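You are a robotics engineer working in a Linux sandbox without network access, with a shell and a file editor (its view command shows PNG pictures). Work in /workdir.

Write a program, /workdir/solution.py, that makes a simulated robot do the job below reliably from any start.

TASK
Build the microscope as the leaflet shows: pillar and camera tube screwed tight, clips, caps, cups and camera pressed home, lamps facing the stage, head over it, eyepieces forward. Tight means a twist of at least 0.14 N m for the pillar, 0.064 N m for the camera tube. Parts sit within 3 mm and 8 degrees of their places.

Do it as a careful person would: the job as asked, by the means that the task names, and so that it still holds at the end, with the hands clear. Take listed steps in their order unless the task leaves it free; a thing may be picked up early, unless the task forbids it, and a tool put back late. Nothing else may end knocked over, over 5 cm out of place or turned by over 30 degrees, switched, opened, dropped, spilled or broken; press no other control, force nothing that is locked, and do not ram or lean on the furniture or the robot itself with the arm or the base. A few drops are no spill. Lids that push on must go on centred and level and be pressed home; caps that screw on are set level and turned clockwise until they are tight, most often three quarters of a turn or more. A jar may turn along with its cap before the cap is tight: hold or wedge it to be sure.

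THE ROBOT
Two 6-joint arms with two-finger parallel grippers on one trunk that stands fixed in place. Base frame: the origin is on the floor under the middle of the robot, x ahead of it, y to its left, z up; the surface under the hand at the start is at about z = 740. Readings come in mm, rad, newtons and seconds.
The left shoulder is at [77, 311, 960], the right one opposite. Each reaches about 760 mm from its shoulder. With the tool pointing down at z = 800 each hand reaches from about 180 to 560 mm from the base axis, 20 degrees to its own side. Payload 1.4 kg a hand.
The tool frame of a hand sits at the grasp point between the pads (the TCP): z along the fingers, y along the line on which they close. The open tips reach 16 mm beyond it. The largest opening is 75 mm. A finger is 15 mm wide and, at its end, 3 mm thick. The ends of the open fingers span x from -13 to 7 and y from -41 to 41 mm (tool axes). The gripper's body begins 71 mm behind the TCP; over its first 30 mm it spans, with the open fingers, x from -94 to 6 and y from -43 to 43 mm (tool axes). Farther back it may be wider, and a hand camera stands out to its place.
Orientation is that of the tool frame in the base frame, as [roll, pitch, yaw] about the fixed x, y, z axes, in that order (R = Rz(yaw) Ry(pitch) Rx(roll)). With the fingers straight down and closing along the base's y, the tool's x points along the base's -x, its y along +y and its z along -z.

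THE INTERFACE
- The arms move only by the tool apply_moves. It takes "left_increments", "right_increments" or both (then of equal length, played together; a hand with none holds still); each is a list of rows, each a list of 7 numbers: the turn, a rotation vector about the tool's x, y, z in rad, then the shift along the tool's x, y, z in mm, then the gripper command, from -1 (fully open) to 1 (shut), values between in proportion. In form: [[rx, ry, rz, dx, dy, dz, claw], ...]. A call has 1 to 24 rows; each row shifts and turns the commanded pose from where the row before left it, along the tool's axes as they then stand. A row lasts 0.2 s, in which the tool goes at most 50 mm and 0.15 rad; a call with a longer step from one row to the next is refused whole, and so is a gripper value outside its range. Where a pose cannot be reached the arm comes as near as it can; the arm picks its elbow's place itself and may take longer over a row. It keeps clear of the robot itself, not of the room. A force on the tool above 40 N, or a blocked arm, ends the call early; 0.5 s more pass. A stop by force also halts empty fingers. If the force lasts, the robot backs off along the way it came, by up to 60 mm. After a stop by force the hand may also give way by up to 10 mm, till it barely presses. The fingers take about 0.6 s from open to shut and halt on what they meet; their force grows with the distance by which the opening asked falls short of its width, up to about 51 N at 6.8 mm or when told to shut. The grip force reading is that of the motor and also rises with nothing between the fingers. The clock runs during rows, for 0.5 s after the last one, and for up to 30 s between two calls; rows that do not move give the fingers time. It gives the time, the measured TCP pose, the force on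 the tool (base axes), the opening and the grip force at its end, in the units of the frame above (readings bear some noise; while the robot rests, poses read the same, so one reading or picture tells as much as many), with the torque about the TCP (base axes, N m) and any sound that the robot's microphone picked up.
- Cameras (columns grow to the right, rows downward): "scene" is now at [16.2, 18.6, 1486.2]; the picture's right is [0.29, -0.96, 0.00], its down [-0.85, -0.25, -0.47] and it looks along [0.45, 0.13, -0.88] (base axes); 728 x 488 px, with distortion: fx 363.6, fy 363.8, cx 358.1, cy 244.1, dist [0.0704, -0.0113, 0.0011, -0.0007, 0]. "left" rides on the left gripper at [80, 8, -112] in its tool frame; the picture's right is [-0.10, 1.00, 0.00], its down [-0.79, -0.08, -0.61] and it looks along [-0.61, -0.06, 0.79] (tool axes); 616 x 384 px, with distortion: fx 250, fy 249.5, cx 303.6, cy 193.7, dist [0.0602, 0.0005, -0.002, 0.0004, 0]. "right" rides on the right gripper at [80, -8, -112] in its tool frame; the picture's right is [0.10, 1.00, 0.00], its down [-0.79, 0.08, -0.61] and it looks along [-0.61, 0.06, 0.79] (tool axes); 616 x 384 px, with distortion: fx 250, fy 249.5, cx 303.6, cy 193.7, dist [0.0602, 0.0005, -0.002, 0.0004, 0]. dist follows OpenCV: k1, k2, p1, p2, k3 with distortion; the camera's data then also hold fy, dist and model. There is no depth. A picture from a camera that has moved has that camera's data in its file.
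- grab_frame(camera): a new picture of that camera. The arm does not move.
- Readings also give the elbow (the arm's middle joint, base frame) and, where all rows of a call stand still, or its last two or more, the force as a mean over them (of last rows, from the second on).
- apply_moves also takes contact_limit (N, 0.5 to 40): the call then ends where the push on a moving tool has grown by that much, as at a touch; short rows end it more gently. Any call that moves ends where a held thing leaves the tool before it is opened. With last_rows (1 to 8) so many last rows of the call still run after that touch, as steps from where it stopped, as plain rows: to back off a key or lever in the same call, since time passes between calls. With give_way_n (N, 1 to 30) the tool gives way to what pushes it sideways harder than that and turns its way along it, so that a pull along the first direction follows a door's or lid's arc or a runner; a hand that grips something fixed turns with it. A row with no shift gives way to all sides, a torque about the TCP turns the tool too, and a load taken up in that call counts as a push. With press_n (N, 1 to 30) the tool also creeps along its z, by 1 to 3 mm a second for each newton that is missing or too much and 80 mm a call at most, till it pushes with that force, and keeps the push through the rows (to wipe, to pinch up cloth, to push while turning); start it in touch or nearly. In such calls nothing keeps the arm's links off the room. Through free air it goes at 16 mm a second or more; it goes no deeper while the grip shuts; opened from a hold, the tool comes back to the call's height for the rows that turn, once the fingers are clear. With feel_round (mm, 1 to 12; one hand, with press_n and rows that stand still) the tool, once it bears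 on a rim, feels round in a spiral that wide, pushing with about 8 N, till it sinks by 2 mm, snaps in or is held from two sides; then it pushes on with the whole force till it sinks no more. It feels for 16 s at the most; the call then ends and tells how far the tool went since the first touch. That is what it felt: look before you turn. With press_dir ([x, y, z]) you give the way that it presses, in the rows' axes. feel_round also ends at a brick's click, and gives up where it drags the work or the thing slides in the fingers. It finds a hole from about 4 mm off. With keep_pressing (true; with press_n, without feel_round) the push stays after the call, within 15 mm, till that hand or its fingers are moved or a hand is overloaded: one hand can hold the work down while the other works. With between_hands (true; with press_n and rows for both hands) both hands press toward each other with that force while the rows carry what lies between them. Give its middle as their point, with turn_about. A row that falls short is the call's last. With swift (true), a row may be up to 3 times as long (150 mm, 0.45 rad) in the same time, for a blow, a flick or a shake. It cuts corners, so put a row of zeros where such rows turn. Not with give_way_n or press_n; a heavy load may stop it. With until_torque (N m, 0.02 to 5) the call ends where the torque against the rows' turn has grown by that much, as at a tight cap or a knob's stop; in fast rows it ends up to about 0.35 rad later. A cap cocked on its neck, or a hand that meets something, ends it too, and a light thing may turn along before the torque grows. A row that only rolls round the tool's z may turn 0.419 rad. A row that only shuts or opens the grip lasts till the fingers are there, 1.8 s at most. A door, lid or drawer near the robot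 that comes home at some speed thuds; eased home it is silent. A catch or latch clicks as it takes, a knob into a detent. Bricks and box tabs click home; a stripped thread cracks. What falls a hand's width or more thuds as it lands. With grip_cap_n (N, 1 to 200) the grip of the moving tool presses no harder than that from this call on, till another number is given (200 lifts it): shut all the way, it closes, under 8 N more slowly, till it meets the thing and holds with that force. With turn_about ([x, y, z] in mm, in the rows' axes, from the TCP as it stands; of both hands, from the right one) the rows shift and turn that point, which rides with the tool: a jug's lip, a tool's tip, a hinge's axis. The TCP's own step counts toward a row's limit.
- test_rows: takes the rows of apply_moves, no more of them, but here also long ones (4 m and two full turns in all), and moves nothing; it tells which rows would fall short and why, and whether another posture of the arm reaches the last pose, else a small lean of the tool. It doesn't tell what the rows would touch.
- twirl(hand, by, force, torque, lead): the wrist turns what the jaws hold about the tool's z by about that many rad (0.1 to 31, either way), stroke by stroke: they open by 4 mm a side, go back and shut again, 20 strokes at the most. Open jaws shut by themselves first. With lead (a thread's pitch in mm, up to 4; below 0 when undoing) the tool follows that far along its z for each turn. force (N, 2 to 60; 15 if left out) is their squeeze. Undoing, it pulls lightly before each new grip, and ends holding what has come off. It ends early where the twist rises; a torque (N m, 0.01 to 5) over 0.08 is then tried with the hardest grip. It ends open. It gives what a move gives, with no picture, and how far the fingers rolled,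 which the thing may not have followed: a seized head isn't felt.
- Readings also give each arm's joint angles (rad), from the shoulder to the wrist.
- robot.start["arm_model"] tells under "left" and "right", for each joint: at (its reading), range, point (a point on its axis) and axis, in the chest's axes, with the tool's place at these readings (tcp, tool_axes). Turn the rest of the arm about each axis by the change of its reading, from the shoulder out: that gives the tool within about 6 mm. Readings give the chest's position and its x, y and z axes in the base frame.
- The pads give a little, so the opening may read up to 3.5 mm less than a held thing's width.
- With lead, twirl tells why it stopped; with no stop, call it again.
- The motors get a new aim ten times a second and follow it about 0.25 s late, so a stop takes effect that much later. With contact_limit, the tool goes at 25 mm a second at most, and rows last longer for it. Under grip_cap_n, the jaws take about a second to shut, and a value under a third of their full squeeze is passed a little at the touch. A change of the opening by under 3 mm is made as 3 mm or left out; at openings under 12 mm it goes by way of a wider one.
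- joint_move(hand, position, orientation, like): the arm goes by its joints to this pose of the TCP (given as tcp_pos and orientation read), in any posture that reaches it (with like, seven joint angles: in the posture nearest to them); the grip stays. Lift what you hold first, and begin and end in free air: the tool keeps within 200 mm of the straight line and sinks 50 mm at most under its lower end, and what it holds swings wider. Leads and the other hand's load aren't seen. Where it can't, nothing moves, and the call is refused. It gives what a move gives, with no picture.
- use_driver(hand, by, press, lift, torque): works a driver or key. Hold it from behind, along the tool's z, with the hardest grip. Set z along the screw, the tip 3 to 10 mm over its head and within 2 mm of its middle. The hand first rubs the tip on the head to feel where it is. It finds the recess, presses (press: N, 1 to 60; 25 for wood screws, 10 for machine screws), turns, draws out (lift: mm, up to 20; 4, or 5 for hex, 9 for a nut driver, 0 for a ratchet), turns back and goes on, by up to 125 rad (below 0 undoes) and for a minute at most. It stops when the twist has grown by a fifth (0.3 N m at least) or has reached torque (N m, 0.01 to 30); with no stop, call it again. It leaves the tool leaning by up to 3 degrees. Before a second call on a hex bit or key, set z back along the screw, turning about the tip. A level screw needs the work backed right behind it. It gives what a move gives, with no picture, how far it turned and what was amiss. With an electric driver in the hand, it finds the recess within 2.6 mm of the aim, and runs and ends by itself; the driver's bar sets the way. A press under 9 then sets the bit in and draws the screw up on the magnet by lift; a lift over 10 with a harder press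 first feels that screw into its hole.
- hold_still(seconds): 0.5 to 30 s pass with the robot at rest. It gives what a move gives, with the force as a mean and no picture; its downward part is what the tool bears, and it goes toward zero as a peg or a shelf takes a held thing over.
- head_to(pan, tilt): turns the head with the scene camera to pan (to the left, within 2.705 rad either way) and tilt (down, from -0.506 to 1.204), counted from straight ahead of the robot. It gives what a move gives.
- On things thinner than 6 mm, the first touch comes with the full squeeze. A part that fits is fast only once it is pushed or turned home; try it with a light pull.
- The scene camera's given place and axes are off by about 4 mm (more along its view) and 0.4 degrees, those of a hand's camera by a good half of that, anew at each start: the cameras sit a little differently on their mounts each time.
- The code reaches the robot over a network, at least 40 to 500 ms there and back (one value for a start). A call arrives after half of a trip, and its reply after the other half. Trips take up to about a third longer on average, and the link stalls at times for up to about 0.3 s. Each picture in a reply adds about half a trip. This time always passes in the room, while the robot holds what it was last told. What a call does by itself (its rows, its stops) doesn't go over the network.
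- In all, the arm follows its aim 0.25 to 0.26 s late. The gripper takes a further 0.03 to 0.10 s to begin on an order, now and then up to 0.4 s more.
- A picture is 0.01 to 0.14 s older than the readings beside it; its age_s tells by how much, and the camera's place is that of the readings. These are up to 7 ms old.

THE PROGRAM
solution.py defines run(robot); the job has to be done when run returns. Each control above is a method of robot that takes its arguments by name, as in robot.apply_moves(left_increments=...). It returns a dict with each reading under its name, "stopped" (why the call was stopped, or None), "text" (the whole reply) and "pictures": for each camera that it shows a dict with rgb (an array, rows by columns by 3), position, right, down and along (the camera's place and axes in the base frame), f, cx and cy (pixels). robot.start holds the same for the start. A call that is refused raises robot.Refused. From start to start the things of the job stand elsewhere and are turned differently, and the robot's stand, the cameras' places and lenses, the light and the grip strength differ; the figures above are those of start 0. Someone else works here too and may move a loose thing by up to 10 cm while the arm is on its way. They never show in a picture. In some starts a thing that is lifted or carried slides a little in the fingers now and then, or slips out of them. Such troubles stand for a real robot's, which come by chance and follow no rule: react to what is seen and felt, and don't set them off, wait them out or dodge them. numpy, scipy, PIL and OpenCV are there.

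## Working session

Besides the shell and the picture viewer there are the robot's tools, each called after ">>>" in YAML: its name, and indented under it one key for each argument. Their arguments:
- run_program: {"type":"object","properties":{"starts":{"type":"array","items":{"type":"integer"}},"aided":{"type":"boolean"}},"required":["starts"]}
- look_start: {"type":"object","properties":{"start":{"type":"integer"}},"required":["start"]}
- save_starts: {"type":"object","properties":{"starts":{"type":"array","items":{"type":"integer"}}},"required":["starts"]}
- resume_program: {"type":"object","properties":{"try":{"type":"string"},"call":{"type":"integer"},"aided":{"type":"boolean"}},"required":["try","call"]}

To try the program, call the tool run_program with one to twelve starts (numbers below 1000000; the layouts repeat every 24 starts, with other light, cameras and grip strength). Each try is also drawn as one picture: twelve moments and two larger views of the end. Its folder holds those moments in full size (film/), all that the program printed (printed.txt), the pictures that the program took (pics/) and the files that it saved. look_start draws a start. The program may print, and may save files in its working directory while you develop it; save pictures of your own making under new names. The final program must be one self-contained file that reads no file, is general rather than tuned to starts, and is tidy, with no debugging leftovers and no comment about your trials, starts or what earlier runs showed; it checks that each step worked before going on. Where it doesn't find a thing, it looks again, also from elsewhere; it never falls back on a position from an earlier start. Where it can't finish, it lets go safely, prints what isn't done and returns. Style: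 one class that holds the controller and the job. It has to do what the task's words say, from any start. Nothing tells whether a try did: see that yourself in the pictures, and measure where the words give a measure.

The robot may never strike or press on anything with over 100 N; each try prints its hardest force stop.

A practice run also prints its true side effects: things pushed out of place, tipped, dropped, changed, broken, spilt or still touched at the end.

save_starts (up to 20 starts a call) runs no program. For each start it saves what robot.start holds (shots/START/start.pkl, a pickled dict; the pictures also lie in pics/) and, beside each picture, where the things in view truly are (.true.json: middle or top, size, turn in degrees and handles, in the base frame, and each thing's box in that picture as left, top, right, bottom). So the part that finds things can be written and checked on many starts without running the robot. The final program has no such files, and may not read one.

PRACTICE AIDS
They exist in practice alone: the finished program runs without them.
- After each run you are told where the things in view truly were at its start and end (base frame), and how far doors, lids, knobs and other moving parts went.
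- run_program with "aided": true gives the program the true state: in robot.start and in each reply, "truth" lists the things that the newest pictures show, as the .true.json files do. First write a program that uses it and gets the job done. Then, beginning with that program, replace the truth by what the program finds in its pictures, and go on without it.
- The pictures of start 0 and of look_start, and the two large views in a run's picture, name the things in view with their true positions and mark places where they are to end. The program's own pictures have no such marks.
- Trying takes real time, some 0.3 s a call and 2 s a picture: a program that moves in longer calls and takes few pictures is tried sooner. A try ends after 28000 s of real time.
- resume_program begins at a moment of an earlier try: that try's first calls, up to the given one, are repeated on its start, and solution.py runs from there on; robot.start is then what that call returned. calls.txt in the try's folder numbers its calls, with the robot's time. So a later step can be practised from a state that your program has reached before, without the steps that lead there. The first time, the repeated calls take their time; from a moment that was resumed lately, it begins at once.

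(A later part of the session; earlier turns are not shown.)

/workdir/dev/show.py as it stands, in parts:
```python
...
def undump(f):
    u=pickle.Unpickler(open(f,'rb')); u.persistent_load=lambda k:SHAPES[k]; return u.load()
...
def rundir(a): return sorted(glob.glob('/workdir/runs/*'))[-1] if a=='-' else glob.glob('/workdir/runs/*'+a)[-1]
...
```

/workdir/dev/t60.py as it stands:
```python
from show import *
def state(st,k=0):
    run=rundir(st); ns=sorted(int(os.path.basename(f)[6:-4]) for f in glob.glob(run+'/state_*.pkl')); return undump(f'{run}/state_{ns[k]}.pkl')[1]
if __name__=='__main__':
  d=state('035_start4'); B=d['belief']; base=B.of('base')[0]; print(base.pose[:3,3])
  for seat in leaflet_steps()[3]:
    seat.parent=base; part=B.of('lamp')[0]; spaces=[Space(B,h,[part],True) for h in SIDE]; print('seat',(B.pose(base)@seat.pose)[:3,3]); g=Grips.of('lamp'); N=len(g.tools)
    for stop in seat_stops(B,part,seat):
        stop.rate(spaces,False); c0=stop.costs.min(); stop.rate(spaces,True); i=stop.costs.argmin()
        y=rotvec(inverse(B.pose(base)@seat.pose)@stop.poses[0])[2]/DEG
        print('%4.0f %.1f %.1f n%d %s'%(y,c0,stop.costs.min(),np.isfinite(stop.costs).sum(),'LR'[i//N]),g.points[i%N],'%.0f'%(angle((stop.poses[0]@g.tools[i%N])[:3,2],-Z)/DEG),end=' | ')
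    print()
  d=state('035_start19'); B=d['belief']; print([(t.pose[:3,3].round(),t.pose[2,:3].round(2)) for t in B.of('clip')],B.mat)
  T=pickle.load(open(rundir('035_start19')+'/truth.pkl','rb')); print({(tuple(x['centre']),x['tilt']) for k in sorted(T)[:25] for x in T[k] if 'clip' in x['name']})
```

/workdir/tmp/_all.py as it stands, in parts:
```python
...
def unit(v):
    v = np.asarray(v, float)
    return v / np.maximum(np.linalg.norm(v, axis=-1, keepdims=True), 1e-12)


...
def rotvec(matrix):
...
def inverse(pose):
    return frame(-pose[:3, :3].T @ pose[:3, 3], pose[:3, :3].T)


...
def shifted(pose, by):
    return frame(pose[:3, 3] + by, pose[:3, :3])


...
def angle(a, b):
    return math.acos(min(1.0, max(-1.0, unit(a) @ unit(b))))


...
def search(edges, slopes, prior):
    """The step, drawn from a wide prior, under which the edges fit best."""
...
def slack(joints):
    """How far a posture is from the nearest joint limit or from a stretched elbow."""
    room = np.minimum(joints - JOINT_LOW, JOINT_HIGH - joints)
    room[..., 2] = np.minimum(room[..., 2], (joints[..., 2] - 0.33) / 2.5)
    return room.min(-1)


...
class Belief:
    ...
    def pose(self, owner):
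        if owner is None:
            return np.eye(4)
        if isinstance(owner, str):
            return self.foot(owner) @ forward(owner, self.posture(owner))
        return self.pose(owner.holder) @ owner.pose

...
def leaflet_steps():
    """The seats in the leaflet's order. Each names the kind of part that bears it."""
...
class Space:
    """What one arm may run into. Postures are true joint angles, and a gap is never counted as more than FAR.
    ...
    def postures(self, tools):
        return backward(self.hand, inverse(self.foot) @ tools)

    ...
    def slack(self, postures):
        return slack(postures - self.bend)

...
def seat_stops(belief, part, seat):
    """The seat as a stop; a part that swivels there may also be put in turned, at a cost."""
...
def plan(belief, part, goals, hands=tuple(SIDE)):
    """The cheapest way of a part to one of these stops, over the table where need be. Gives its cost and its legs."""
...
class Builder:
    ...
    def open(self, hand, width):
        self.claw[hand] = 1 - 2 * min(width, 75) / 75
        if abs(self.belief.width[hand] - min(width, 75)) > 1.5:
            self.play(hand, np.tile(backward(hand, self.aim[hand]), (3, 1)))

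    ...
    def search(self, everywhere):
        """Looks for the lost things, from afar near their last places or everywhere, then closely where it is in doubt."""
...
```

```bash
cd /workdir; cat src/l_seeing.py; grep -n "mat\b" src/f_belief.py src/i_finder.py src/c_parts.py | head -30; grep -n "BENCH" src/*.py | head
```

```text
    # ------------------------------------------------------------ looking

    def shoot(self, name):
        data, balances = self.robot.grab_frame(camera=name)["pictures"][name], self.belief.balances
        if name not in balances:
            balances[name] = white_balance(name, data["rgb"])
        self.view = View(self.belief, name, Picture(data, balances[name]))

    def look(self, name, *first, but=None):
        """Takes a picture and fits all that it shows: the base, these things, the rest. Gives each thing's share of found edges."""
        belief, held, shares = self.belief, self.belief.held(name), {}
        self.shoot(name)
        belief.distrust("scene", 0.06 * (name == "scene"))
        for finger in (0, 1) if name in SIDE and not held else ():
            self.fit(finger)
        if held in first:
            self.check_grip(held, [self.view])
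        rest = sorted(belief.things, key=lambda thing: ("tray" in thing.kind, -thing.shape.radius))
        for thing in dict.fromkeys([*belief.of("base"), *first, *rest]):
            shares[thing] = None if thing is but or thing.kind == "leaflet" or belief.pose(thing)[2, 3] < 0 else self.fit(thing)
            if shares[thing] is not None and shares[thing] < 0.4 and self.recapture(thing):
                shares[thing] = self.fit(thing)
        return shares

    def fit(self, thing, extra=None, view=None):
        view, squashed = view or self.view, thing in self.belief.of("cup") and self.belief.width.get(thing.holder, 75) < 30
        return None if squashed else self.belief.observe(view.name, view.picture, thing, extra=extra)

    def support(self, things, views, extra):
        """How many edges of these things the views show, if each may be off by a step of that covariance; and of how many."""
        fits = [fit for thing in things for view in views if (fit := self.fit(thing, extra, view))]
        return sum(count for _, count, _ in fits), sum(count / max(share, 0.01) for share, count, _ in fits)

    def recapture(self, thing):
        """Looks further afield for one of the big things when the last picture does not show it where it was."""
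        belief, view, before = self.belief, self.view, thing.pose
        if thing.seat and thing.kind in ("arm", "head"):
            return view.name in SIDE and self.retrace(thing)
        if thing.kind in HANDLES:
            return False
        found = self.refit(thing, [(doubt((n, n, 0), (0, 0, 0.4 * n)) + doubt(2, 0.5), 0.2 + n / 300) for n in (10, 35)])
        moved = np.linalg.norm(thing.pose[:3, 3] - before[:3, 3]) > 20
        if thing.kind != "base":
            return found
        belief.distrust(view.name)
        if view.name in SIDE:
            self.look("scene")
            self.view = view
        elif not found and (self.fit(thing) or 0) < 0.3 and lacks(belief, view.name, view.picture, thing):
            self.lose(thing)
        if moved or thing.lost:
            raise Trouble("the base has been moved")
        return True

    def refit(self, thing, guesses, views=None, enough=1.0, least=0.55):
        """Moves a thing to where the last picture or these views show it, if one of these guesses at how far it may have
        moved (a covariance, and by how much more of its edges have to be found) leads to a better fit.
        It stays where enough of its edges are found as it is, and the better fit has to find the least share
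        or, for a held thing, many more of them."""
        belief, pose, views, best = self.belief, thing.pose, views or [self.view], (0,)
        found, sought = self.support([thing], views, doubt(0, 0))
        for (wide, gain), view in itertools.product(guesses if found < enough * sought else (), views):
            fit = self.fit(thing, wide, view)
            if fit:
                belief.loosen(thing, doubt(0, 0), fit[2])
                count, total = self.support([thing], views, wide / 100)
                thing.pose, share = pose, count / max(total, 1)
                plain = share > least or (thing.holder in SIDE and share > max(found / sought + 0.17, 0.42) and count > found + 35)
                if plain and share - gain > max(found / sought, best[0]) and count > 0.3 * thing.shape.radius:
                    best = share - gain, wide, fit[2]
        if best[0]:
            self.note("MOVED", thing.kind, found / sought, best[0], best[2])
            belief.loosen(thing, best[1] / 2, best[2])
        return best[0] > 0

    def retrace(self, part, yaws=np.arange(-8, 9) * 9 * DEG):
        """Turns a seated part by the one of these angles at which the last picture shows it, with what it bears,
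        clearly better than as it is; a head may also have swung with its arm. Tells whether there is such an angle."""
        bearer, merits = part.holder, []
        poses, swings = (part.pose, bearer.pose), np.array([-11, -7, -3.5, 3.5, 7, 11]) * DEG if part.kind == "head" else ()
        turns = [(0, 0), *((abs(turn) * turn, turn) for turn in swings), *((yaw, 0) for yaw in yaws)]
        for turn in turns:
            part.pose, bearer.pose = map(about_z, poses, turn)
            borne = [thing for thing in self.belief.things if thing.holder is part]
            found, sought = np.add(self.support([part], [self.view], doubt(1 + 0.5 * bool(turn[1]), (0.3, 0.3, 4))),
                                   self.support(borne, [self.view], doubt(1 + 0.05 * part.shape.radius, (0.3, 0.3, 4))))
            merits.append(found / (sought + 0.2 * part.shape.radius))
            if merits[0] > 0.6:
                break
        (part.pose, bearer.pose), best = poses, np.argmax(merits)
        self.note("retrace", part.kind, merits[0], merits[best], np.degrees(turns[best]))
        if merits[best] > max(merits[0] + 0.12, 0.5):
            self.unsettle(part, 5, turns[best][0])
            self.unsettle(bearer, 1, turns[best][1])
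        elif merits[0] > 0.45:
            self.unsettle(part, 4)
        return merits[best] > 0.5

    def bearing(self, part):
        """Finds which way a seated clip or lamp faces, trying all round. Tells whether the last picture shows that:
        it has to look down on the part."""
        if angle(self.belief.pose(part)[:3, 3] - self.view.picture.read[:3, 3], -Z) > 65 * DEG:
            return False
        turn = self.blade_turn(part) if part.kind == "clip" else self.lamp_turn(part)
        if turn is not None:
            self.unsettle(part, 2 if part.kind == "clip" else 4, turn)
        return turn is not None

    def blade_turn(self, clip):
        merits = blade_merits(self.belief, self.view.name, self.view.picture, clip)
        turns = wrap(YAWS - self.yaw(clip, clip.seat))
        best = np.argmax(merits + (3 + 5 * clip.sure) * np.exp(-(turns / (8 * DEG)) ** 2))
        near = wrap(YAWS - YAWS[best])
        weights = np.maximum(merits - 0.6 * merits[best], 0) * (np.abs(near) < 9 * DEG)
        self.note("blade", merits[np.abs(turns).argmin()], merits[best], YAWS[best] / DEG, turns[best] / DEG, self.spy_on(clip))
        return turns[best] + near @ weights / weights.sum() if merits[best] > 7.5 else None

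    def lamp_turn(self, lamp):
        pose, turns, merits = lamp.pose, np.arange(40) * 9 * DEG, []
        for turn in turns:
            lamp.pose = about_z(pose, turn)
            found, sought = self.support([lamp], [self.view], doubt(0.7, (1, 1, 4)))
            merits.append(1.7 * found - 0.7 * sought)
        lamp.pose, best = pose, np.argmax(merits)
        self.note("bearing", merits[0], merits[best], turns[best] / DEG)
        return turns[best] * (merits[best] > merits[0] + 5) if merits[best] > 14 else None

    def check_grip(self, part, views):
        """Follows a held part if these views show that it has slid or turned between the pads."""
        belief, small = self.belief, part.shape.radius < 45
        belief.loosen(part, belief.in_grip(part, (0.2, 0.05, 0.2), (0.25, 0.25 + 1.5 * (part.kind == "clip"), 0.25), 1))
        self.refit(part, [(belief.in_grip(part, (shift, 0.2, shift), (0.5, turn + 4 * small, 0.5), roll), gain)
                          for shift, turn, roll, gain in ((0.7, 6, 12, 0.07), (2, 4, 4, 0.1), (6, 12, 12, 0.15))],
                   views, 1 if part.kind in ("clip", "lamp") else 0.6, 0.68 if part.kind == "clip" and len(views) > 1 else 0.55)

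    def review(self, hand, *targets, wide=True):
        """Checks before a close move that the loose things still lie where they lay."""
        belief = self.belief
        for name in ("scene", hand) if wide else (hand,):
            shares = self.look(name, *targets * (name == hand))
            self.note("review", name, [shares[thing] for thing in targets])
            for thing, share in shares.items():
                close = name == hand and thing in targets
                if thing.holder is not None or thing.kind == "base" or share is None or share > (0.5 if close else 0.35):
                    continue
                beside = name == hand and thing.kind in HANDLES and np.linalg.norm((belief.pose(targets[0]) - thing.pose)[:3, 3]) < 90
                if (close or beside) and self.refit(thing, [(doubt((6, 6, 0.5), (2, 2, 12)), 0.2), (doubt(6, 12), 0.25)]):
                    self.fit(thing)
                elif (close and share < 0.27 and len(belief.failed) < 3) or lacks(belief, name, self.view.picture, thing):
                    self.lose(thing)
                    if not belief.held(hand) or thing.shape.radius > 45:
                        raise Trouble(f"the {thing.kind} has been moved")
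        return shares[targets[0]]

    def lose(self, thing):
        """From now on a thing has to be looked for, first where it was last."""
        thing.last = apply(self.belief.pose(thing), thing.shape.middle) * [1, 1, 0] + TABLE * Z
        thing.clues = [thing.last]
        self.belief.place(thing, NOWHERE)

    def vantage(self, hand, targets, distance, rises=(35, 90), avoid=(), dark=False):
        """Brings a hand's camera to where it sees some points from about this far, across the lines of sight to avoid,
        and if need be against something dark.

        Gives its line of sight, or None if there is no such place."""
        belief, count, targets = self.belief, 6000, np.reshape(targets, (-1, 3))
        space, random = Space(belief, hand), self.random
        far, rise = distance * random.uniform(0.8, 1.9, count), random.uniform(*rises, count) * DEG
        sight = spin(2, random.uniform(-math.pi, math.pi, count)) @ spin(1, math.pi / 2 + rise)
        axes = sight @ spin(2, random.uniform(-math.pi, math.pi, count)) @ spin(1, random.uniform(9, 27, count) * DEG)
        eyes = targets.mean(0) - far[:, None] * sight[..., 2]
        postures = space.postures(frames(eyes - axes @ [80, 0, -112], axes))
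        merit = -np.abs(np.log(far / distance)) * 3 - 0.15 * np.linalg.norm(postures - belief.posture(hand), axis=1)
        merit -= 2 * np.maximum(1.1 - postures[:, 2], 0)
        if len(avoid):
            merit -= 2.5 * ((sight[..., 2] @ np.transpose(avoid)) ** 2).max(1)
        order = np.argsort(-merit)
        order = order[space.slack(postures[order]) > 0.12]
        if len(order):
            order = order[np.minimum(*space.clearance(postures[order], belief.width[hand], self.load(hand))) > 22]
        scene = [solid for solid in belief.scene(OTHER[hand]) if solid[0].distance(apply(inverse(solid[1]), targets)).min() > 3]
        for i in order[:60]:
            depths, materials, _ = cast(scene, frame(eyes[i]), unit(targets - eyes[i]))
            blocked = depths < np.linalg.norm(targets - eyes[i], axis=1) - 8
            merit[i] -= 4 * np.mean(blocked | dark & np.isin(materials, (WHITE, METAL, CREAM, NOTHING)))
        for i in sorted(order[:60], key=lambda i: -merit[i])[:5]:
            if self.route(hand, postures[i]):
                self.travel(hand, postures[i])
                return sight[i, :, 2]
        return None

    def tour(self, views, spots, distance):
        """Adds a view of each hand's spots to the views, from a side that they do not yet show it from."""
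        belief = self.belief
        belief.floor = TABLE + max([0] + [thing.shape.high[2] - thing.shape.low[2] + 10 for thing in belief.things if thing.lost])
        try:
            for hand in SIDE:
                for spot in spots[hand]:
                    sights = [spot - view.picture.read[:3, 3] for view in views]
                    known = [unit(sight) for sight in sights if np.linalg.norm(sight) < 1.5 * distance]
                    if self.vantage(hand, spot, distance, (45, 90), known) is not None:
                        self.look(hand)
                        views.append(self.view)
                self.park(hand)
        finally:
            belief.floor = TABLE

    def sweep(self, views, things, *merits):
        """Places those of these things that are lost, the plainest first."""
        belief, arms = self.belief, self.belief.arms()
        for least in merits:
            lost = [thing for thing in things if thing.lost]
            for view in views if lost else ():
                view.prepare(belief)
            belief.recall(arms)
            for thing in lost:
                merit = find(belief, views, thing, least)
                self.note("find", thing.kind, least, merit, not thing.lost, thing.sure)

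    def search(self, everywhere):
        """Looks for the lost things, from afar near their last places or everywhere, then closely where it is in doubt."""
        belief, lost = self.belief, [thing for thing in self.belief.things if thing.lost]
        for hand in SIDE:
            self.park(hand)
        self.look("scene")
        views, base = [self.view], belief.of("base")[0]
        self.sweep(views, belief.of("base", "wide tray", "small tray"), 0.6)
        spots = self.shared([clue for thing in lost for clue in thing.clues[:1] * 3])
        (near, right), (_, left) = belief.mat
        for hand, edge in (("left", left - 150), ("right", right + 150)) if everywhere else ():
            middle = np.append(belief.mat.mean(0), TABLE) if base.lost else base.pose[:3, 3]
            inner = (edge + middle[1]) / 2 + 45 * SIDE[hand]
            grid = [(near + 370, inner), (near + 370, edge), (near + 110, edge), (near + 110, inner)]
            spots[hand] = [middle, middle + 30 * unit([-2, SIDE[hand], 0]), *(np.append(spot, TABLE) for spot in grid),
                           middle - 150 * X, middle]
        self.tour(views, spots, 280)
        self.look("scene")
        views[0] = self.view
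        if everywhere:
            belief.mat = find_mat(self.view.picture, belief.camera("scene", self.view.picture)[0])[0]
        self.sweep(views, lost, 1.15, 0.95, 0.75)
        doubtful = [thing for thing in lost if thing.kind in HANDLES and (thing.lost or not thing.sure or thing.kind in ("clip", "lamp"))]
        self.tour(views, self.shared([clue for thing in doubtful for clue in thing.clues[:1 + thing.lost] * 2]), 150)
        for thing in doubtful:
            belief.place(thing, NOWHERE)
        self.sweep(views, lost, 1.15, 0.95, 0.75)

    @staticmethod
    def shared(spots):
        """Shares spots out to the hands on whose side they lie."""
        return {hand: [spot for spot in spots if SIDE[hand] * spot[1] >= 0] for hand in SIDE}

    def survey(self):
        """Parks the arms and finds the mat and the leaflet."""
        belief = self.belief
        for hand in SIDE:
            self.follow(hand, [PARK])
        for _ in range(3):
            self.look("scene")
            picture = self.view.picture
            belief.mat, whole = find_mat(picture, picture.read)
            if whole:
                break
            sight = np.append(belief.mat.mean(0), TABLE) - picture.read[:3, 3]
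            self.take(self.robot.head_to(pan=math.atan2(sight[1], sight[0]), tilt=min(angle(sight, Z) - math.pi / 2, 1.2)))
        belief.place(belief.of("leaflet")[0], find_leaflet(picture, picture.read, belief.mat))

src/f_belief.py:43:        self.mat, self.floor, self.failed = None, TABLE, []
src/i_finder.py:3:# For each material, against the mat: mean and deviation of the logs of brightness, redness and blueness.
src/i_finder.py:33:def find_mat(picture, camera):
src/i_finder.py:34:    """The mat's near right and far left corners, and whether it ends within the picture."""
src/i_finder.py:42:def find_leaflet(picture, camera, mat):
src/i_finder.py:43:    """The leaflet's pose, by where its white rim borders on the mat."""
src/i_finder.py:46:    guesses = np.mgrid[mat[1, 0] - 290:mat[1, 0] - 160:4, mat[:, 1].mean() - 200:mat[:, 1].mean() + 200:6, -9:9.1:1.5].reshape(3, -1).T
src/i_finder.py:77:        near, far = places - belief.mat[0], (places - belief.mat[1]).max(-1)
src/i_finder.py:166:    """How much all views speak for one kind of thing at each cell of the room over the mat."""
src/i_finder.py:172:        self.low = np.append(belief.mat[0] - 30, TABLE)
src/i_finder.py:173:        size = (np.append(belief.mat[1] - belief.mat[0] + 60, top) / self.cell).astype(int)
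src/c_parts.py:91:BENCH = Shape(block((0, -600, 0), (1100, -45, 25), NOTHING), block((450, -600, 0), (1100, -60, 120), NOTHING), spacing=50)
src/h_space.py:20:        self.solids += [(BENCH, frame([0, self.mat[0, 1], TABLE])), (TRUNK, np.eye(4))]
```

```bash
cd /workdir; cat dev/t86.py dev/t70.py; cat dev/build.py; grep -n "def leaflet_steps" -A32 src/*.py | cut -d- -f3- | head -70
```

```text
from t60 import *
run=rundir('048_start196'); name,p,B=seen(run,1397); a=B.held('left'); print(B.load('left'), B.read, B.width)
seat=leaflet_steps()[6][0]; print(seat.kind); seat.parent=B.of('pillar')[0]
c,stop,goal=best_goal(B,a,seat_stops(B,a,seat)); home=B.pose(seat.parent)@seat.pose; yaw=rotvec(inverse(home)@goal)[2]; print(c,yaw/DEG)
T=home@frame((seat.entry+28)*Z,spin(2,yaw))@inverse(a.pose); sp=Space(B,'left'); q=sp.postures(T); print(T[:3,3],q,sp.slack(q))
for dz in (0,seat.entry,seat.entry+12): print(dz,sp.postures(home@frame(dz*Z,spin(2,yaw))@inverse(a.pose)))
r=sp.route(B.posture('left'),q,64,(a.shape,a.pose)); print(B.posture('left'),*r,sep='\n')
lead=lambda q:(burden('left',q)-burden('left',q,*B.load('left')))*SAG
for x in r: print(sp.tools(x)[:3,3],lead(x)*1e3,np.linalg.norm(jacobian('left',x)[3:]@lead(x)))
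from t60 import *
import re
for st in sys.argv[1:]:
    run=rundir(st); log=open(run+'/log.txt').read(); m=re.search(r'^(\d+) == SAVED cap',log,re.M)
    if not m: print(st,'no state'); continue
    d=undump(f'{run}/state_{m.group(1)}.pkl')[1]; B=d['belief']; B.failed=[]; part=B.of('head')[0]; seat=leaflet_steps()[8][0]; seat.parent=B.of('arm')[0]
    print(st,'base',B.of('base')[0].pose[:3,3].round())
    for i in range(4):
        t0=time.time(); cost,legs=plan(B,part,seat_stops(B,part,seat)); t1=time.time()
        weak=legs and (legs[0].width<50 or not np.allclose(legs[0].take,legs[0].grip))
        path=best_drag(B,part,legs[0]) if weak else None
        print('  ',part.pose[:2,3].round(),round(rotvec(part.pose)[2]/DEG),'%.1f'%cost,[(l.hand,float(l.width),round(apply(inverse(l.grip),l.point)[2]),'skew'*(not np.allclose(l.take,l.grip)),round(angle((B.pose(part)@l.take)[:3,2],-Z)/DEG)) for l in legs],'%.1fs %.1fs'%(t1-t0,time.time()-t1))
        if path is None: break
        part.pose=path[-1]@inverse(legs[0].grip)
"build.py: writes /workdir/dev/final.py, the tidy program"
import glob,re,ast
src=''.join(open(f).read() for f in sorted(glob.glob('/workdir/src/[a-z]_*.py')))
src=src.replace('    def note(self, *words):\n        pass\n\n','')
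src=''.join(l for l in src.splitlines(True) if not re.match(r'\s*(views and )?self\.note\(',l) and 'TRACE' not in l)
for a,b in (('merit = find(belief, views','find(belief, views'),('share = self.review(hand, part, *others','self.review(hand, part, *others'),
  ('shares = [self.fit(part, None, view) for view in views]','for view in views:\n            self.fit(part, None, view)'),('        leg, share = found\n        self.grasp(part, leg, squeeze)','        self.grasp(part, found[0], squeeze)'),('    return merit\n\n\ndef lacks','\n\ndef lacks')):
    assert a in src,a; src=src.replace(a,b)
src=re.sub(r'\n{4,}','\n\n\n',src).rstrip()+'\n'
src=src.replace('\n\ndef run(robot)','\n\n\ndef run(robot)').replace('\n\n\n\ndef run','\n\n\ndef run')
open('/workdir/dev/final.py','w').write(src); tree=ast.parse(src)
for f in ast.walk(tree):
    if isinstance(f,ast.FunctionDef):
        names=[n for n in ast.walk(f) if isinstance(n,ast.Name)]
        un={n.id for n in names if isinstance(n.ctx,ast.Store)}|{a.arg for a in f.args.args}
        un-={n.id for n in names if isinstance(n.ctx,ast.Load)}|{'_','self'}
        if un: print('unused in',f.name,un)
words=re.findall(r'\w+',src)
for f in ast.walk(tree):
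    n=f.name if isinstance(f,(ast.FunctionDef,ast.ClassDef)) else f.id if isinstance(f,ast.Name) and f.id.isupper() else f.attr if isinstance(f,ast.Attribute) and isinstance(f.ctx,ast.Store) else None
    if n and words.count(n)<2 and n not in('run','__init__'): print('unused',n)
print(len(src.splitlines()),'lines; longest',max(map(len,src.splitlines())), 'spy' in src, 'note' in src)
src/g_grips.py:123:def leaflet_steps():
    """The seats in the leaflet's order. Each names the kind of part that bears it."""
    lean, aim = spin(0, 30 * DEG), math.atan2(64, 52)
    return [
        [Seat("filter", "base", (0, -30, DECK - 6.5), 6.5, 1.2, 1, 0.3, drop=2.2)],
        [Seat("plate", "base", (0, -30, DECK - 3.5), 3.5, 0.8, 1, 0.3, drop=2.7)],
        [Seat("clip", "base", (x, 10, DECK), 8.3, 4.8, 1, 1.5, "press") for x in (-22, 22)],
        [Seat("lamp", "base", (way * 64, 22, DECK), 11, 5, 1.2, 3, None, spin(2, -way * aim)) for way in (-1, 1)],
        [Seat("pillar", "base", (0, 75, 30), 10.5, 4, 1.2, 0.3, "screw")],
        [Seat("sleeve", "pillar", (0, 0, 0), 158, 5, 3, 0.5)],
        [Seat("arm", "pillar", (0, 0, 70), 88, 5, 3, 1.2)],
        [Seat("cap", "pillar", (0, 0, 150.8), 7.2, 3, 1.2, 1, "press")],
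        [Seat("head", "arm", (0, -105.5, 17.5), 33, 7, 3.5, 0.7)],
        [Seat("tube", "head", (0, 8, 61), 6.5, 3, 1.2, 0.5, "screw")],
        [Seat("camera", "tube", (0, 0, 33.1), 6.2, 3, 1.2, 1, "press")],
        [Seat("eyepiece", "head", (x, -56.4, 82.7), 19.5, 5, 1.2, 1.5, None, lean) for x in (-28, 28)],
        [Seat("cup", "eyepiece", (0, 0, 23.3), 4.6, 2, 1.2, 2, "press") for _ in range(2)]]


def resting(kind, up, place=(0, 0), yaw=0.0):
    """The pose of a part that is laid on the table with this direction of its own upward, its middle over a place."""
    shape, axes = SHAPES[kind], spin(2, yaw) @ rot(swing(up, Z) if up[2] > -0.999 else math.pi * X)
    for _ in range(4):
        down, (normals, depths) = -axes[2], shape.hull
        with np.errstate(divide="ignore"):
            face = normals[np.where(normals @ down > 0, depths / (normals @ down), np.inf).argmin()]
        axes = rot(swing(axes @ face, -Z)) @ axes
    return frame([*(place - (axes @ shape.middle)[:2]), TABLE - (shape.cloud @ axes[2]).min()], axes)


RESTS = {kind: [Z] for kind in HANDLES}
RESTS.update(clip=[X, -X], lamp=[X, -X], tube=[Z, X], eyepiece=[Z, X], camera=[Z, X])
```

```bash
cd /workdir/dev; cat t60.py; python t86.py; ls -d ../*/ | head; ls ../tries 2>/dev/null | tail -30; cat ../src/e_kinematics.py | grep -n "def slack" -A8
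```

```text
from show import *
def state(st,k=0):
    run=rundir(st); ns=sorted(int(os.path.basename(f)[6:-4]) for f in glob.glob(run+'/state_*.pkl')); return undump(f'{run}/state_{ns[k]}.pkl')[1]
if __name__=='__main__':
  d=state('035_start4'); B=d['belief']; base=B.of('base')[0]; print(base.pose[:3,3])
  for seat in leaflet_steps()[3]:
    seat.parent=base; part=B.of('lamp')[0]; spaces=[Space(B,h,[part],True) for h in SIDE]; print('seat',(B.pose(base)@seat.pose)[:3,3]); g=Grips.of('lamp'); N=len(g.tools)
    for stop in seat_stops(B,part,seat):
        stop.rate(spaces,False); c0=stop.costs.min(); stop.rate(spaces,True); i=stop.costs.argmin()
        y=rotvec(inverse(B.pose(base)@seat.pose)@stop.poses[0])[2]/DEG
        print('%4.0f %.1f %.1f n%d %s'%(y,c0,stop.costs.min(),np.isfinite(stop.costs).sum(),'LR'[i//N]),g.points[i%N],'%.0f'%(angle((stop.poses[0]@g.tools[i%N])[:3,2],-Z)/DEG),end=' | ')
    print()
  d=state('035_start19'); B=d['belief']; print([(t.pose[:3,3].round(),t.pose[2,:3].round(2)) for t in B.of('clip')],B.mat)
  T=pickle.load(open(rundir('035_start19')+'/truth.pkl','rb')); print({(tuple(x['centre']),x['tilt']) for k in sorted(T)[:25] for x in T[k] if 'clip' in x['name']})
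(0.34, array([ 7.87,  0.01, 10.69])) {'left': array([-0.04,  0.94,  1.45, -0.23,  0.01,  0.04]), 'right': array([-0.01, -0.7 ,  1.62,  0.34, -0.03,  0.02])} {'left': 64.0, 'right': 35.5}
arm
4.3797936994760835 45.000000000000036
[632.63 -26.68 989.87] [-0.5   1.16  0.21  0.85  0.16  0.13] -0.05840872974229469
0 [-0.5   1.02  0.99  0.25  0.16  0.13]
88 [-0.5   1.02  0.63  0.6   0.16  0.13]
100 [-0.5   1.05  0.52  0.68  0.16  0.13]
[-0.04  0.97  1.43 -0.14 -0.01  0.01]
[-0.5   1.16  0.21  0.85  0.16  0.13]
[ 633.43  -27.26 1000.74] [  0.   -27.25 -16.47 -55.61   4.53   0.03] 0.09943668281176753
../bak/
../dev/
../pics/
../runs/
../shots/
../src/
../start0/
../tmp/
71:def slack(joints):
72-    """How far a posture is from the nearest joint limit or from a stretched elbow."""
73-    room = np.minimum(joints - JOINT_LOW, JOINT_HIGH - joints)
74-    room[..., 2] = np.minimum(room[..., 2], (joints[..., 2] - 0.33) / 2.5)
75-    return room.min(-1)
76-
77-
78-def jacobian(hand, joints, point=None):
79-    """The step of the tool, taken at a point, for a turn of each joint."""
```

```bash
cd /workdir/dev; cat > t90.py <<'EOF'
from t60 import *
import re
for st in sys.argv[1:]:
    run=rundir(st); log=open(run+'/log.txt').read()
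    for after,kind,k,on in (('sleeve','arm',6,'pillar'),('cap','head',8,'arm')):
        m=re.search(r'^(\d+) == SAVED '+after,log,re.M)
        if not m: print(st,'no state'); continue
        d=undump(f'{run}/state_{m.group(1)}.pkl')[1]; B=d['belief']; B.failed=[]; part=B.of(kind)[0]; seat=leaflet_steps()[k][0]; seat.parent=B.of(on)[0]
        print(st,kind,'base',B.of('base')[0].pose[:3,3].round())
        for extra in (12,22,28):
            stops=seat_stops(B,part,seat)
            for s in stops: s.out=unit(s.out)*(seat.entry+extra)
            cost,legs=plan(B,part,stops)
            if legs:
                l=legs[-1]; sp=Space(B,l.hand); T=l.goal@l.grip
                print('  ',extra,'%.1f'%cost,[(l.hand,round(angle((l.goal@l.grip)[:3,2],-Z)/DEG)) for l in legs],'yaw',round(rotvec(inverse(B.pose(seat.parent)@seat.pose)@l.goal)[2]/DEG),[round(float(sp.slack(sp.postures(shifted(T,(seat.entry+h)*Z)))),3) for h in (12,22,28)])
            else: print('  ',extra,'none')
EOF
ls ../runs | tail -40; (python t90.py 048_start196 048_start200 048_start208 > ../tmp/a.txt 2>&1 &) ; ls ../runs | grep -E "start(5|13|29|37|125|133|149|157|173|181)$"; sleep 45; cat ../tmp/a.txt
```

```text
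040_start128
041_start128
042_start128
043_start128
044_start148
044_start149
044_start152
044_start153
044_start154
044_start155
044_start158
044_start159
044_start163
044_start164
044_start165
044_start166
045_start168
045_start169
045_start170
045_start171
045_start173
045_start174
045_start175
045_start180
045_start181
045_start184
045_start185
045_start186
048_start196
048_start200
048_start202
048_start203
048_start204
048_start206
048_start207
048_start208
048_start210
048_start211
048_start213
048_start214
011_start13
011_start5
033_start13
035_start5
036_start13
037_start133
038_start133
044_start149
045_start173
045_start181
048_start196 arm base [658.  23. 740.]
   12 5.1 [('left', 52)] yaw 45 [0.107, 0.066, 0.028]
   22 5.6 [('left', 52)] yaw 60 [0.131, 0.099, 0.074]
   28 6.1 [('left', 52)] yaw 60 [0.131, 0.099, 0.074]
048_start196 head base [658.  22. 740.]
   12 1.6 [('right', 38)] yaw 0 [0.264, 0.244, 0.231]
   22 1.6 [('right', 38)] yaw 0 [0.264, 0.244, 0.231]
   28 1.6 [('right', 38)] yaw 0 [0.264, 0.244, 0.231]
048_start200 arm base [535. 136. 740.]
   12 4.9 [('left', 52)] yaw 105 [0.261, 0.241, 0.229]
   22 5.0 [('left', 52)] yaw 105 [0.261, 0.241, 0.229]
   28 5.0 [('left', 52)] yaw 105 [0.261, 0.241, 0.229]
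048_start200 head base [535. 136. 740.]
   12 5.7 [('right', 75)] yaw -90 [0.359, 0.351, 0.345]
   22 5.7 [('right', 75)] yaw -90 [0.359, 0.351, 0.345]
   28 5.7 [('right', 75)] yaw -90 [0.359, 0.351, 0.345]
048_start208 arm base [547.  70. 740.]
   12 1.6 [('left', 52)] yaw 0 [0.303, 0.286, 0.275]
   22 1.6 [('left', 52)] yaw 0 [0.303, 0.286, 0.275]
   28 1.6 [('left', 52)] yaw 0 [0.303, 0.286, 0.275]
048_start208 head base [547.  70. 740.]
   12 14.3 [('right', 64), ('left', 75)] yaw 0 [0.284, 0.284, 0.284]
   22 14.3 [('right', 64), ('left', 75)] yaw 0 [0.284, 0.284, 0.284]
   28 14.3 [('right', 64), ('left', 75)] yaw 0 [0.284, 0.284, 0.284]
```

```bash
cd /workdir/dev; (python t90.py 044_start149 045_start173 > ../tmp/a.txt 2>&1 &) ; python t90.py 045_start181 037_start133; sleep 3; cat ../tmp/a.txt; python story.py 048_start196 | tail -60 | cut -c1-220
```

```text
045_start181 arm base [602. 173. 740.]
   12 1.5 [('left', 53)] yaw 0 [0.275, 0.255, 0.242]
   22 1.5 [('left', 53)] yaw 0 [0.275, 0.255, 0.242]
   28 1.5 [('left', 53)] yaw 0 [0.275, 0.255, 0.242]
045_start181 head base [602. 173. 740.]
   12 4.4 [('left', 75)] yaw 45 [0.626, 0.62, 0.616]
   22 4.4 [('left', 75)] yaw 45 [0.626, 0.62, 0.616]
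   28 4.4 [('left', 75)] yaw 45 [0.626, 0.62, 0.616]
037_start133 no state
037_start133 no state
```

```bash
cd /workdir/dev; cat ../tmp/a.txt; cat story.py; cat f.sh; ./f.sh 048 196 1385 1640 2>&1 | cut -c1-200 | head -150
```

```text
044_start149 arm base [600. 157. 740.]
   12 3.8 [('left', 52)] yaw 0 [0.144, 0.113, 0.089]
   22 4.0 [('left', 52)] yaw 0 [0.144, 0.113, 0.089]
   28 4.3 [('left', 52)] yaw 0 [0.144, 0.113, 0.089]
044_start149 head base [600. 158. 740.]
   12 11.1 [('right', 75)] yaw 0 [0.38, 0.373, 0.369]
   22 11.1 [('right', 75)] yaw 0 [0.38, 0.373, 0.369]
   28 11.1 [('right', 75)] yaw 0 [0.38, 0.373, 0.369]
045_start173 arm base [594. 158. 740.]
   12 3.6 [('left', 52)] yaw 0 [0.15, 0.12, 0.097]
   22 3.8 [('left', 52)] yaw 0 [0.15, 0.12, 0.097]
   28 4.0 [('left', 52)] yaw 0 [0.15, 0.12, 0.097]
045_start173 head base [594. 158. 740.]
   12 11.0 [('right', 75)] yaw 0 [0.381, 0.374, 0.369]
   22 11.0 [('right', 75)] yaw 0 [0.381, 0.374, 0.369]
   28 11.0 [('right', 75)] yaw 0 [0.381, 0.374, 0.369]
"story.py RUN : per start, the steps with their calls and troubles"
import sys,glob,re
for run in sorted(glob.glob('/workdir/runs/%s_start*'%sys.argv[1]),key=lambda r:int(r.split('start')[-1])):
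    if len(sys.argv)>2 and run.split('start')[-1] not in sys.argv[2:]: continue
    out=[]; last=0; tr=[]
    for l in open(run+'/log.txt'):
        w=l.split()
        if 'TROUBLE' in l:
            t=re.sub(r'~.*','',l.split('TROUBLE',1)[1]).strip().replace('the ','').replace('in recovery','R:').replace('; commanded pose is now measured one','')[:70]
            if tr and tr[-1][1]==t: tr[-1][2]+=1
            else: tr.append([w[0],t,1])
        elif 'SOUND' in l and ('thud' in l or 'crack' in l or 'pop' in l): tr.append([w[1],l.split('heard:')[1].split()[0].upper(),1])
        elif w[1:2]==['SEARCHED'] and '()' not in l: tr.append([w[0],l.split('SEARCHED')[1].split('MB')[0].strip(),1])
        elif w[1:3] in(['==','DONE'],['==','FAILED']):
            n=int(w[0]); out.append('%s%s:%d'%('FAILED ' if w[2]=='FAILED' else '',w[3][:4],n-last)+(' {'+'; '.join('%s %s%s'%(a,b,' x%d'%c if c>1 else '') for a,b,c in tr)+'}' if tr else '')); last=n; tr=[]
    print(run.split('/')[-1],' '.join(out),tr or '')
#!/bin/bash
# f.sh RUN START A B : log excerpt
awk -v a=$3 -v b=$4 '{n=($1=="SOUND"||$1=="STOP"||$1=="REACH")?$2:$1} n>=a && n<=b' /workdir/runs/$1_start$2/log.txt | cut -c1-${W:-170} | sed 's/heard: //; s/  */ /g'
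1389 review left (0.69)
1395 grasp arm [-0.2 1.1 -1.3|0.0 0.1 0.0] 64.00 64.00
1397 review left (0.70)
1397 held 0.70 64.00
 STOP 1399 stopped in row 24 (left hand): the arm was blocked; the commanded pose is now the measured one
1399 TROUBLE the left arm stopped: stopped in row 24 (left hand): the arm was blocked; the commanded pose is now the measured one
 STOP 1400 stopped in row 3 (left hand): the force on the tool passed its limit at 40 N (the readings are from after the stop); the commanded pose is now the measured o
1400 TROUBLE in recovery the left arm stopped: stopped in row 3 (left hand): the force on the tool passed its limit at 40 N (the readings are from after the stop); the co
 STOP 1401 stopped in row 7 (left hand): the force on the tool passed its limit at 40 N (the readings are from after the stop); the commanded pose is now the measured o
1401 TROUBLE in recovery the left arm stopped: stopped in row 7 (left hand): the force on the tool passed its limit at 40 N (the readings are from after the stop); the co
 STOP 1402 stopped in row 6 (left hand): the force on the tool passed its limit at 40 N (the readings are from after the stop); the commanded pose is now the measured o
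1402 TROUBLE in recovery the left arm stopped: stopped in row 6 (left hand): the force on the tool passed its limit at 40 N (the readings are from after the stop); the co
 STOP 1405 stopped in row 2 (left hand): the force on the tool passed its limit at 40 N (the readings are from after the stop); the commanded pose is now the measured o
1405 TROUBLE in recovery the left arm stopped: stopped in row 2 (left hand): the force on the tool passed its limit at 40 N (the readings are from after the stop); the co
1405 TROUBLE ABANDON left
 STOP 1406 stopped in row 1 (left hand): the force on the tool changed by as much as was asked; the commanded pose now lies on the row's line, as far along as the tool 
1411 SEARCH False (arm)
1422 find arm 1.15 0.41 False False
1422 find arm 0.95 0.41 False False
1422 find arm 0.75 0.41 False False
1432 find arm 1.15 0.93 False False
1432 find arm 0.95 0.93 False False
1432 find arm 0.75 0.93 True False
1432 SEARCHED () MB 345
1432 == SAVED search clock 2438 cpu 217 real 3270
1432 plan arm 5.38 ((right 52.45))
1436 review scene (0.82)
1437 review right (0.66)
1444 MOVED small tray 0.09 0.58 [-3.7 13.8 -4.5|2.2 0.3 4.6]
1444 review right (0.65)
1456 grasp arm [0.4 0.1 -0.4|-0.9 0.1 -1.3] 64.00 64.00
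1458 review right (0.71)
1458 held 0.71 64.00
1462 review right (0.60 None)
1462 held 0.60 64.00
1465 MOVED small tray 0.24 0.43 [4.5 -28.3 0.3|-0.1 -0.2 -6.1]
1465 watch (0.62 0.39) (None None 0.50 None) [ 1.2 -1.8 118. ] 
1470 watch (0.60 0.56) (None None 0.55 None) [-0.2 -0.9 95.7] 
1470 poised [0. 0.] [-0.0 -0.8 -4.5|0.3 0.1 0.0]
1472 dipped 88 [ 0.4 -0.2 83.2]
1473 push 3 [-1.7 -0.7 82.7] [-1.2 -0.3 3.9]
1475 watch (0.58 0.52) (None None 0.79 None) [-1.8 -1. 83.2] 
1477 lowered 5.00 [-2.9 1.5 81.7] [-5. -0.3 8.9]
1478 lowered 8.00 [-3.6 1.6 82.8] [-6.1 -0.9 12. ]
1479 lowered 11.00 [-4.3 1.7 83. ] [-9.1 -2.5 14.7]
1480 lowered 14.00 [-5.1 2.9 83.3] [-10.7 -1.4 18.2]
1481 lowered 17.00 [-5.1 3.2 82.4] [-10.9 -3.7 21.2]
 STOP 1482 stopped in row 3 (right hand): the arm was blocked; the commanded pose is now the measured one
1485 retrace arm 0.28 0.28 [0. 0.]
1485 confirm arm 0.30 [0. 0. 0.] tilt 0.00 yaw 88.22
1488 retrace arm 0.21 0.32 [-18. 0.]
1488 confirm arm 0.25 [0. 0. 0.] tilt 0.00 yaw 88.22
1490 retrace arm 0.12 0.24 [18. 0.]
1490 confirm arm 0.13 [0. 0. 0.] tilt 0.00 yaw 88.22
1490 stroke arm left [-88.2 0. ] 0.92 75.17 [ -0. -39.4 28. ]
1494 review scene (None)
1494 TROUBLE the tube has been moved
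1496 SEARCH False (tube)
1499 retrace arm 0.19 0.30 [-36. 0.]
1504 retrace arm 0.11 0.12 [9. 0.]
1507 find tube 1.15 1.20 True True
1507 SEARCHED () MB 345
1507 == SAVED search clock 2585 cpu 229 real 3492
1507 stroke arm left [-88.2 0. ] 0.92 67.67 [ -0. -39.4 28. ]
1511 review scene (None)
1512 retrace arm 0.15 0.31 [-9. 0.]
1512 review left (0.15)
1515 retrace arm 0.20 0.27 [-45. 0.]
1515 review left (0.30)
1519 grasp arm [1.8 0.2 0.4|0.0 0.1 -0.1] 0.00 64.00
1521 TROUBLE the arm is not in the grip
1523 stroke arm left [-88.2 0. ] 1.00 82.65 [ -0. -39.4 28. ]
1526 review scene (0.33)
1527 retrace arm 0.31 0.33 [-9. 0.]
1527 review left (0.29)
1530 retrace arm 0.19 0.20 [72. 0.]
1530 review left (0.16)
1536 grasp arm [-0.3 -0.4 -0.9|0.2 -0.7 0.8] 0.00 64.00
1538 TROUBLE the arm is not in the grip
1542 stroke arm left [-88.2 0. ] 0.83 60.15 [ -0. -39.4 28. ]
1545 review scene (None)
1545 TROUBLE the camera has been moved
1548 SEARCH False (camera)
1552 retrace arm 0.00 0.42 [27. 0.]
1556 retrace arm 0.09 0.33 [-45. 0.]
1560 find camera 1.15 1.30 True True
1560 SEARCHED () MB 345
1560 == SAVED search clock 2688 cpu 237 real 3638
1560 stroke arm right [-88.2 0. ] 0.33 52.73 [-0. -0. 34.]
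1564 review scene (0.34)
1565 retrace arm 0.16 0.21 [27. 0.]
1565 review right (0.15)
1570 retrace arm 0.12 0.23 [9. 0.]
1570 review right (0.09)
1574 grasp arm [-0.8 0.6 0.0|0.6 0.2 0.5] 21.10 44.40
1576 TROUBLE the arm is not in the grip
1579 stroke arm right [-88.2 0. ] 0.33 52.73 [-0. -0. 34.]
1582 review scene (0.34)
1583 retrace arm 0.16 0.22 [45. 0.]
1583 review right (0.15)
1588 retrace arm 0.13 0.23 [54. 0.]
1588 review right (0.13)
1595 grasp arm [-0.6 -0.7 -1.6|-0.5 0.4 -0.1] 21.10 44.40
1597 TROUBLE the arm is not in the grip
1600 stroke arm left [-88.2 0. ] 1.00 82.65 [ -0. -39.4 28. ]
1603 review scene (0.34)
1604 retrace arm 0.13 0.22 [-36. 0.]
1604 review left (0.14)
1612 retrace arm 0.12 0.22 [-18. 0.]
1612 review left (0.12)
1620 grasp arm [1.1 -0.5 1.4|-0.4 -1.2 0.9] 0.00 64.00
1622 TROUBLE the arm is not in the grip
1626 == FAILED arm the arm is not in the grip
1626 == SAVED arm clock 2801 cpu 245 real 3767
1626 plan cap 3.04 ((right 52.74))
1630 review scene (0.85)
1632 review right (0.85)
1635 review right (0.80)
```

```bash
cd /workdir/runs; for r in 044_* 045_* 048_*; do awk -v r=$r '/== DONE|== FAILED/{ if(s!="") print r, $4, s; s=""} $2=="lowered" && $3+0>=8 {s=s" | "$1" F"$3" "$4" "$5" "$6" "$7}' $r/log.txt; done | cut -c1-330
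```

```text
044_start148 sleeve  | 1064 F8.00 [-1.8 1. 0.6] [-2.
044_start148 arm  | 1116 F8.00 [-3. 2.9 82.7] [ | 1117 F8.00 [-0.2 0.4 38.5] [ | 1118 F8.00 [-0.8 0.1 1.6] [-1.
044_start148 eyepiece  | 1897 F8.00 [-5.9 1.2 2.7] [1.7 | 1898 F11.00 [-7.1 1.7 2.3] [1.
044_start149 arm  | 1081 F8.00 [-0.5 -0.2 1.9] [-3.6
044_start152 eyepiece  | 1730 F8.00 [-2.6 0.6 3.1] [-4.9 | 1731 F11.00 [-4.1 1. 1.8] [-4.4
044_start152 eyepiece  | 1778 F8.00 [0.4 1.1 0.7] [-7.6
044_start153 eyepiece  | 1436 F8.00 [ 2.1 -0. 8.1] | 1437 F11.00 [ 2.2 -0.5 7.6] | 1438 F14.00 [ 1.9 -1. 6.8] | 1439 F17.00 [ 1.1 -2.6 4.1]
044_start153 eyepiece  | 1485 F8.00 [-2.3 0.4 2.4] [-5.1
044_start154 eyepiece  | 1330 F8.00 [0.1 0.8 2. ]
044_start155 eyepiece  | 1465 F8.00 [-1.1 3.3 1.2] [-5.7
044_start158 eyepiece  | 1401 F8.00 [-0.6 -0.4 1.4] [-5.5
044_start159 eyepiece  | 1601 F8.00 [-0.6 0.5 1.6] [-5.5
044_start163 eyepiece  | 1391 F8.00 [ 1.2 -0.7 2.4]
044_start163 eyepiece  | 1435 F8.00 [-0.6 1.2 1.3] [-4.6
044_start164 eyepiece  | 1652 F8.00 [ 1.5 -0.6 0.9]
044_start165 eyepiece  | 2439 F8.00 [-0.5 0.2 2.3] [-5.7
044_start165 eyepiece  | 2484 F8.00 [-4.7 -1.2 3.2] [-7.7 | 2485 F11.00 [-4.8 -0.8 1.5] [-6.7
044_start166 eyepiece  | 1517 F8.00 [ 0.8 -0.2 1.5]
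045_start168 eyepiece  | 1456 F8.00 [-1.3 0.4 1.4] [-4.6
045_start169 arm  | 949 F8.00 [-0.5 1.1 0.6] [-2.3
045_start169 eyepiece  | 1345 F8.00 [-4.7 1.5 4. ] | 1346 F11.00 [-6.7 2.5 4.3] [-3.5 | 1347 F14.00 [-7.5 3.1 1.9] [-6.5
045_start169 eyepiece  | 1390 F8.00 [-2.1 1.3 2.7] [-4.8 | 1391 F11.00 [-2.6 0.9 1.6] [-5.7
045_start170 eyepiece  | 1268 F8.00 [-0.8 0.3 0.8] [-3.2
045_start170 eyepiece  | 1314 F8.00 [-0.8 -0.1 1.8] [-7.4
045_start171 eyepiece  | 1189 F8.00 [-0.6 -0.5 1.9] [-7.
045_start171 eyepiece  | 1230 F8.00 [-1.3 0.9 1.9] [-5.
045_start173 eyepiece  | 1334 F8.00 [-0.8 1.3 2.3] [-9.5
045_start174 eyepiece  | 1593 F8.00 [0.9 1.2 2.9] [-8.5 | 1594 F11.00 [1. 0.9 2.4] [-10.8
045_start174 eyepiece  | 1656 F8.00 [-2.3 -0.1 2.7] [-7.1 | 1657 F11.00 [-2.7 -0.5 2.2] [-11.3
045_start175 eyepiece  | 1468 F8.00 [-3.5 2.7 1.7] [-6.1
045_start175 eyepiece  | 1696 F8.00 [3.3 2.5 3.4] [-6.4 | 1697 F11.00 [4.3 2.6 3.2] [-7.5 | 1698 F14.00 [4.8 3.1 2.9] [-8.5 | 1699 F17.00 [5.7 3.1 1.8] [-10.7
045_start181 eyepiece  | 1505 F8.00 [3.2 0.2 1.2] [
045_start186 eyepiece  | 1487 F8.00 [-1.9 0.1 1.1] [-3.9
048_start196 sleeve  | 1367 F8.00 [ -9.3 5.4 120.2] | 1368 F8.00 [ 0.4 0.8 59.6] | 1369 F8.00 [-1. 2.2 9.3] [ | 1370 F8.00 [-2.5 3.1 -1.2] [-5.2
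048_start196 arm  | 1478 F8.00 [-3.6 1.6 82.8] [-6.1 | 1479 F11.00 [-4.3 1.7 83. ] | 1480 F14.00 [-5.1 2.9 83.3] [-10.7 | 1481 F17.00 [-5.1 3.2 82.4] [-10.9
048_start200 eyepiece  | 1791 F8.00 [-1.7 0.9 0.9] [-4.6
048_start200 eyepiece  | 1832 F8.00 [-1.8 1.3 5. ] | 1833 F11.00 [-1.7 1.5 3. ] | 1834 F11.00 [-2.1 0.9 -0.1] [-8.1
048_start202 eyepiece  | 1463 F8.00 [-4.5 1.5 3.3] [-4.2 | 1464 F8.00 [-4.2 1.3 -1. ]
048_start202 eyepiece  | 1506 F8.00 [-5. 1.5 8.5] [-9.4 | 1507 F11.00 [-5.2 1.9 8.4] [-8.5 | 1508 F14.00 [-6.8 1.7 7.5] [-15.5 | 1509 F17.00 [-7.8 2.2 7.1] [-13.8
048_start203 eyepiece  | 1360 F8.00 [-1.3 1.3 1.6] [-5.6
048_start203 eyepiece  | 1401 F8.00 [-1.6 1.7 2.8] [-5.1 | 1402 F11.00 [-1.9 1.3 2.5] [-7.5
048_start204 eyepiece  | 1291 F8.00 [-0.3 0.7 1.1] [-5.4
048_start206 eyepiece  | 1613 F8.00 [-0.8 0.9 1.8] [-5.2
048_start207 eyepiece  | 1659 F8.00 [-1.9 0.9 3.1] [-6.2 | 1660 F11.00 [-1.9 0.4 2.2] [-10.
048_start210 arm  | 1000 F8.00 [-0.3 -0. 2. ]
048_start210 eyepiece  | 1527 F8.00 [-2.9 2.3 2.7] [-4.6 | 1528 F11.00 [-3.4 1.7 1.4] [-6.7
048_start210 eyepiece  | 1571 F8.00 [-0.5 1.7 1.9] [-6.4
048_start211 sleeve  | 1125 F8.00 [1.7 0.4 3.1] [-3.8 | 1126 F11.00 [2.1 0.2 3. ] | 1127 F14.00 [ 2.9 -0.3 2.9] | 1128 F17.00 [ 3.6 -0.5 3.1]
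048_start211 eyepiece  | 1728 F8.00 [-0.8 -0.4 2.5] [-5.4
048_start213 eyepiece  | 1370 F8.00 [ 0.6 -0.8 1.5]
048_start214 eyepiece  | 1411 F8.00 [ 2.2 -0.3 3.2] | 1412 F11.00 [2.1 0.3 3.2] [-8.8 | 1413 F14.00 [ 2.7 -0.4 2.9] | 1414 F17.00 [ 3. -0.2 2.6]
048_start214 eyepiece  | 1454 F8.00 [-1.6 0.3 1.7] [-6.
```

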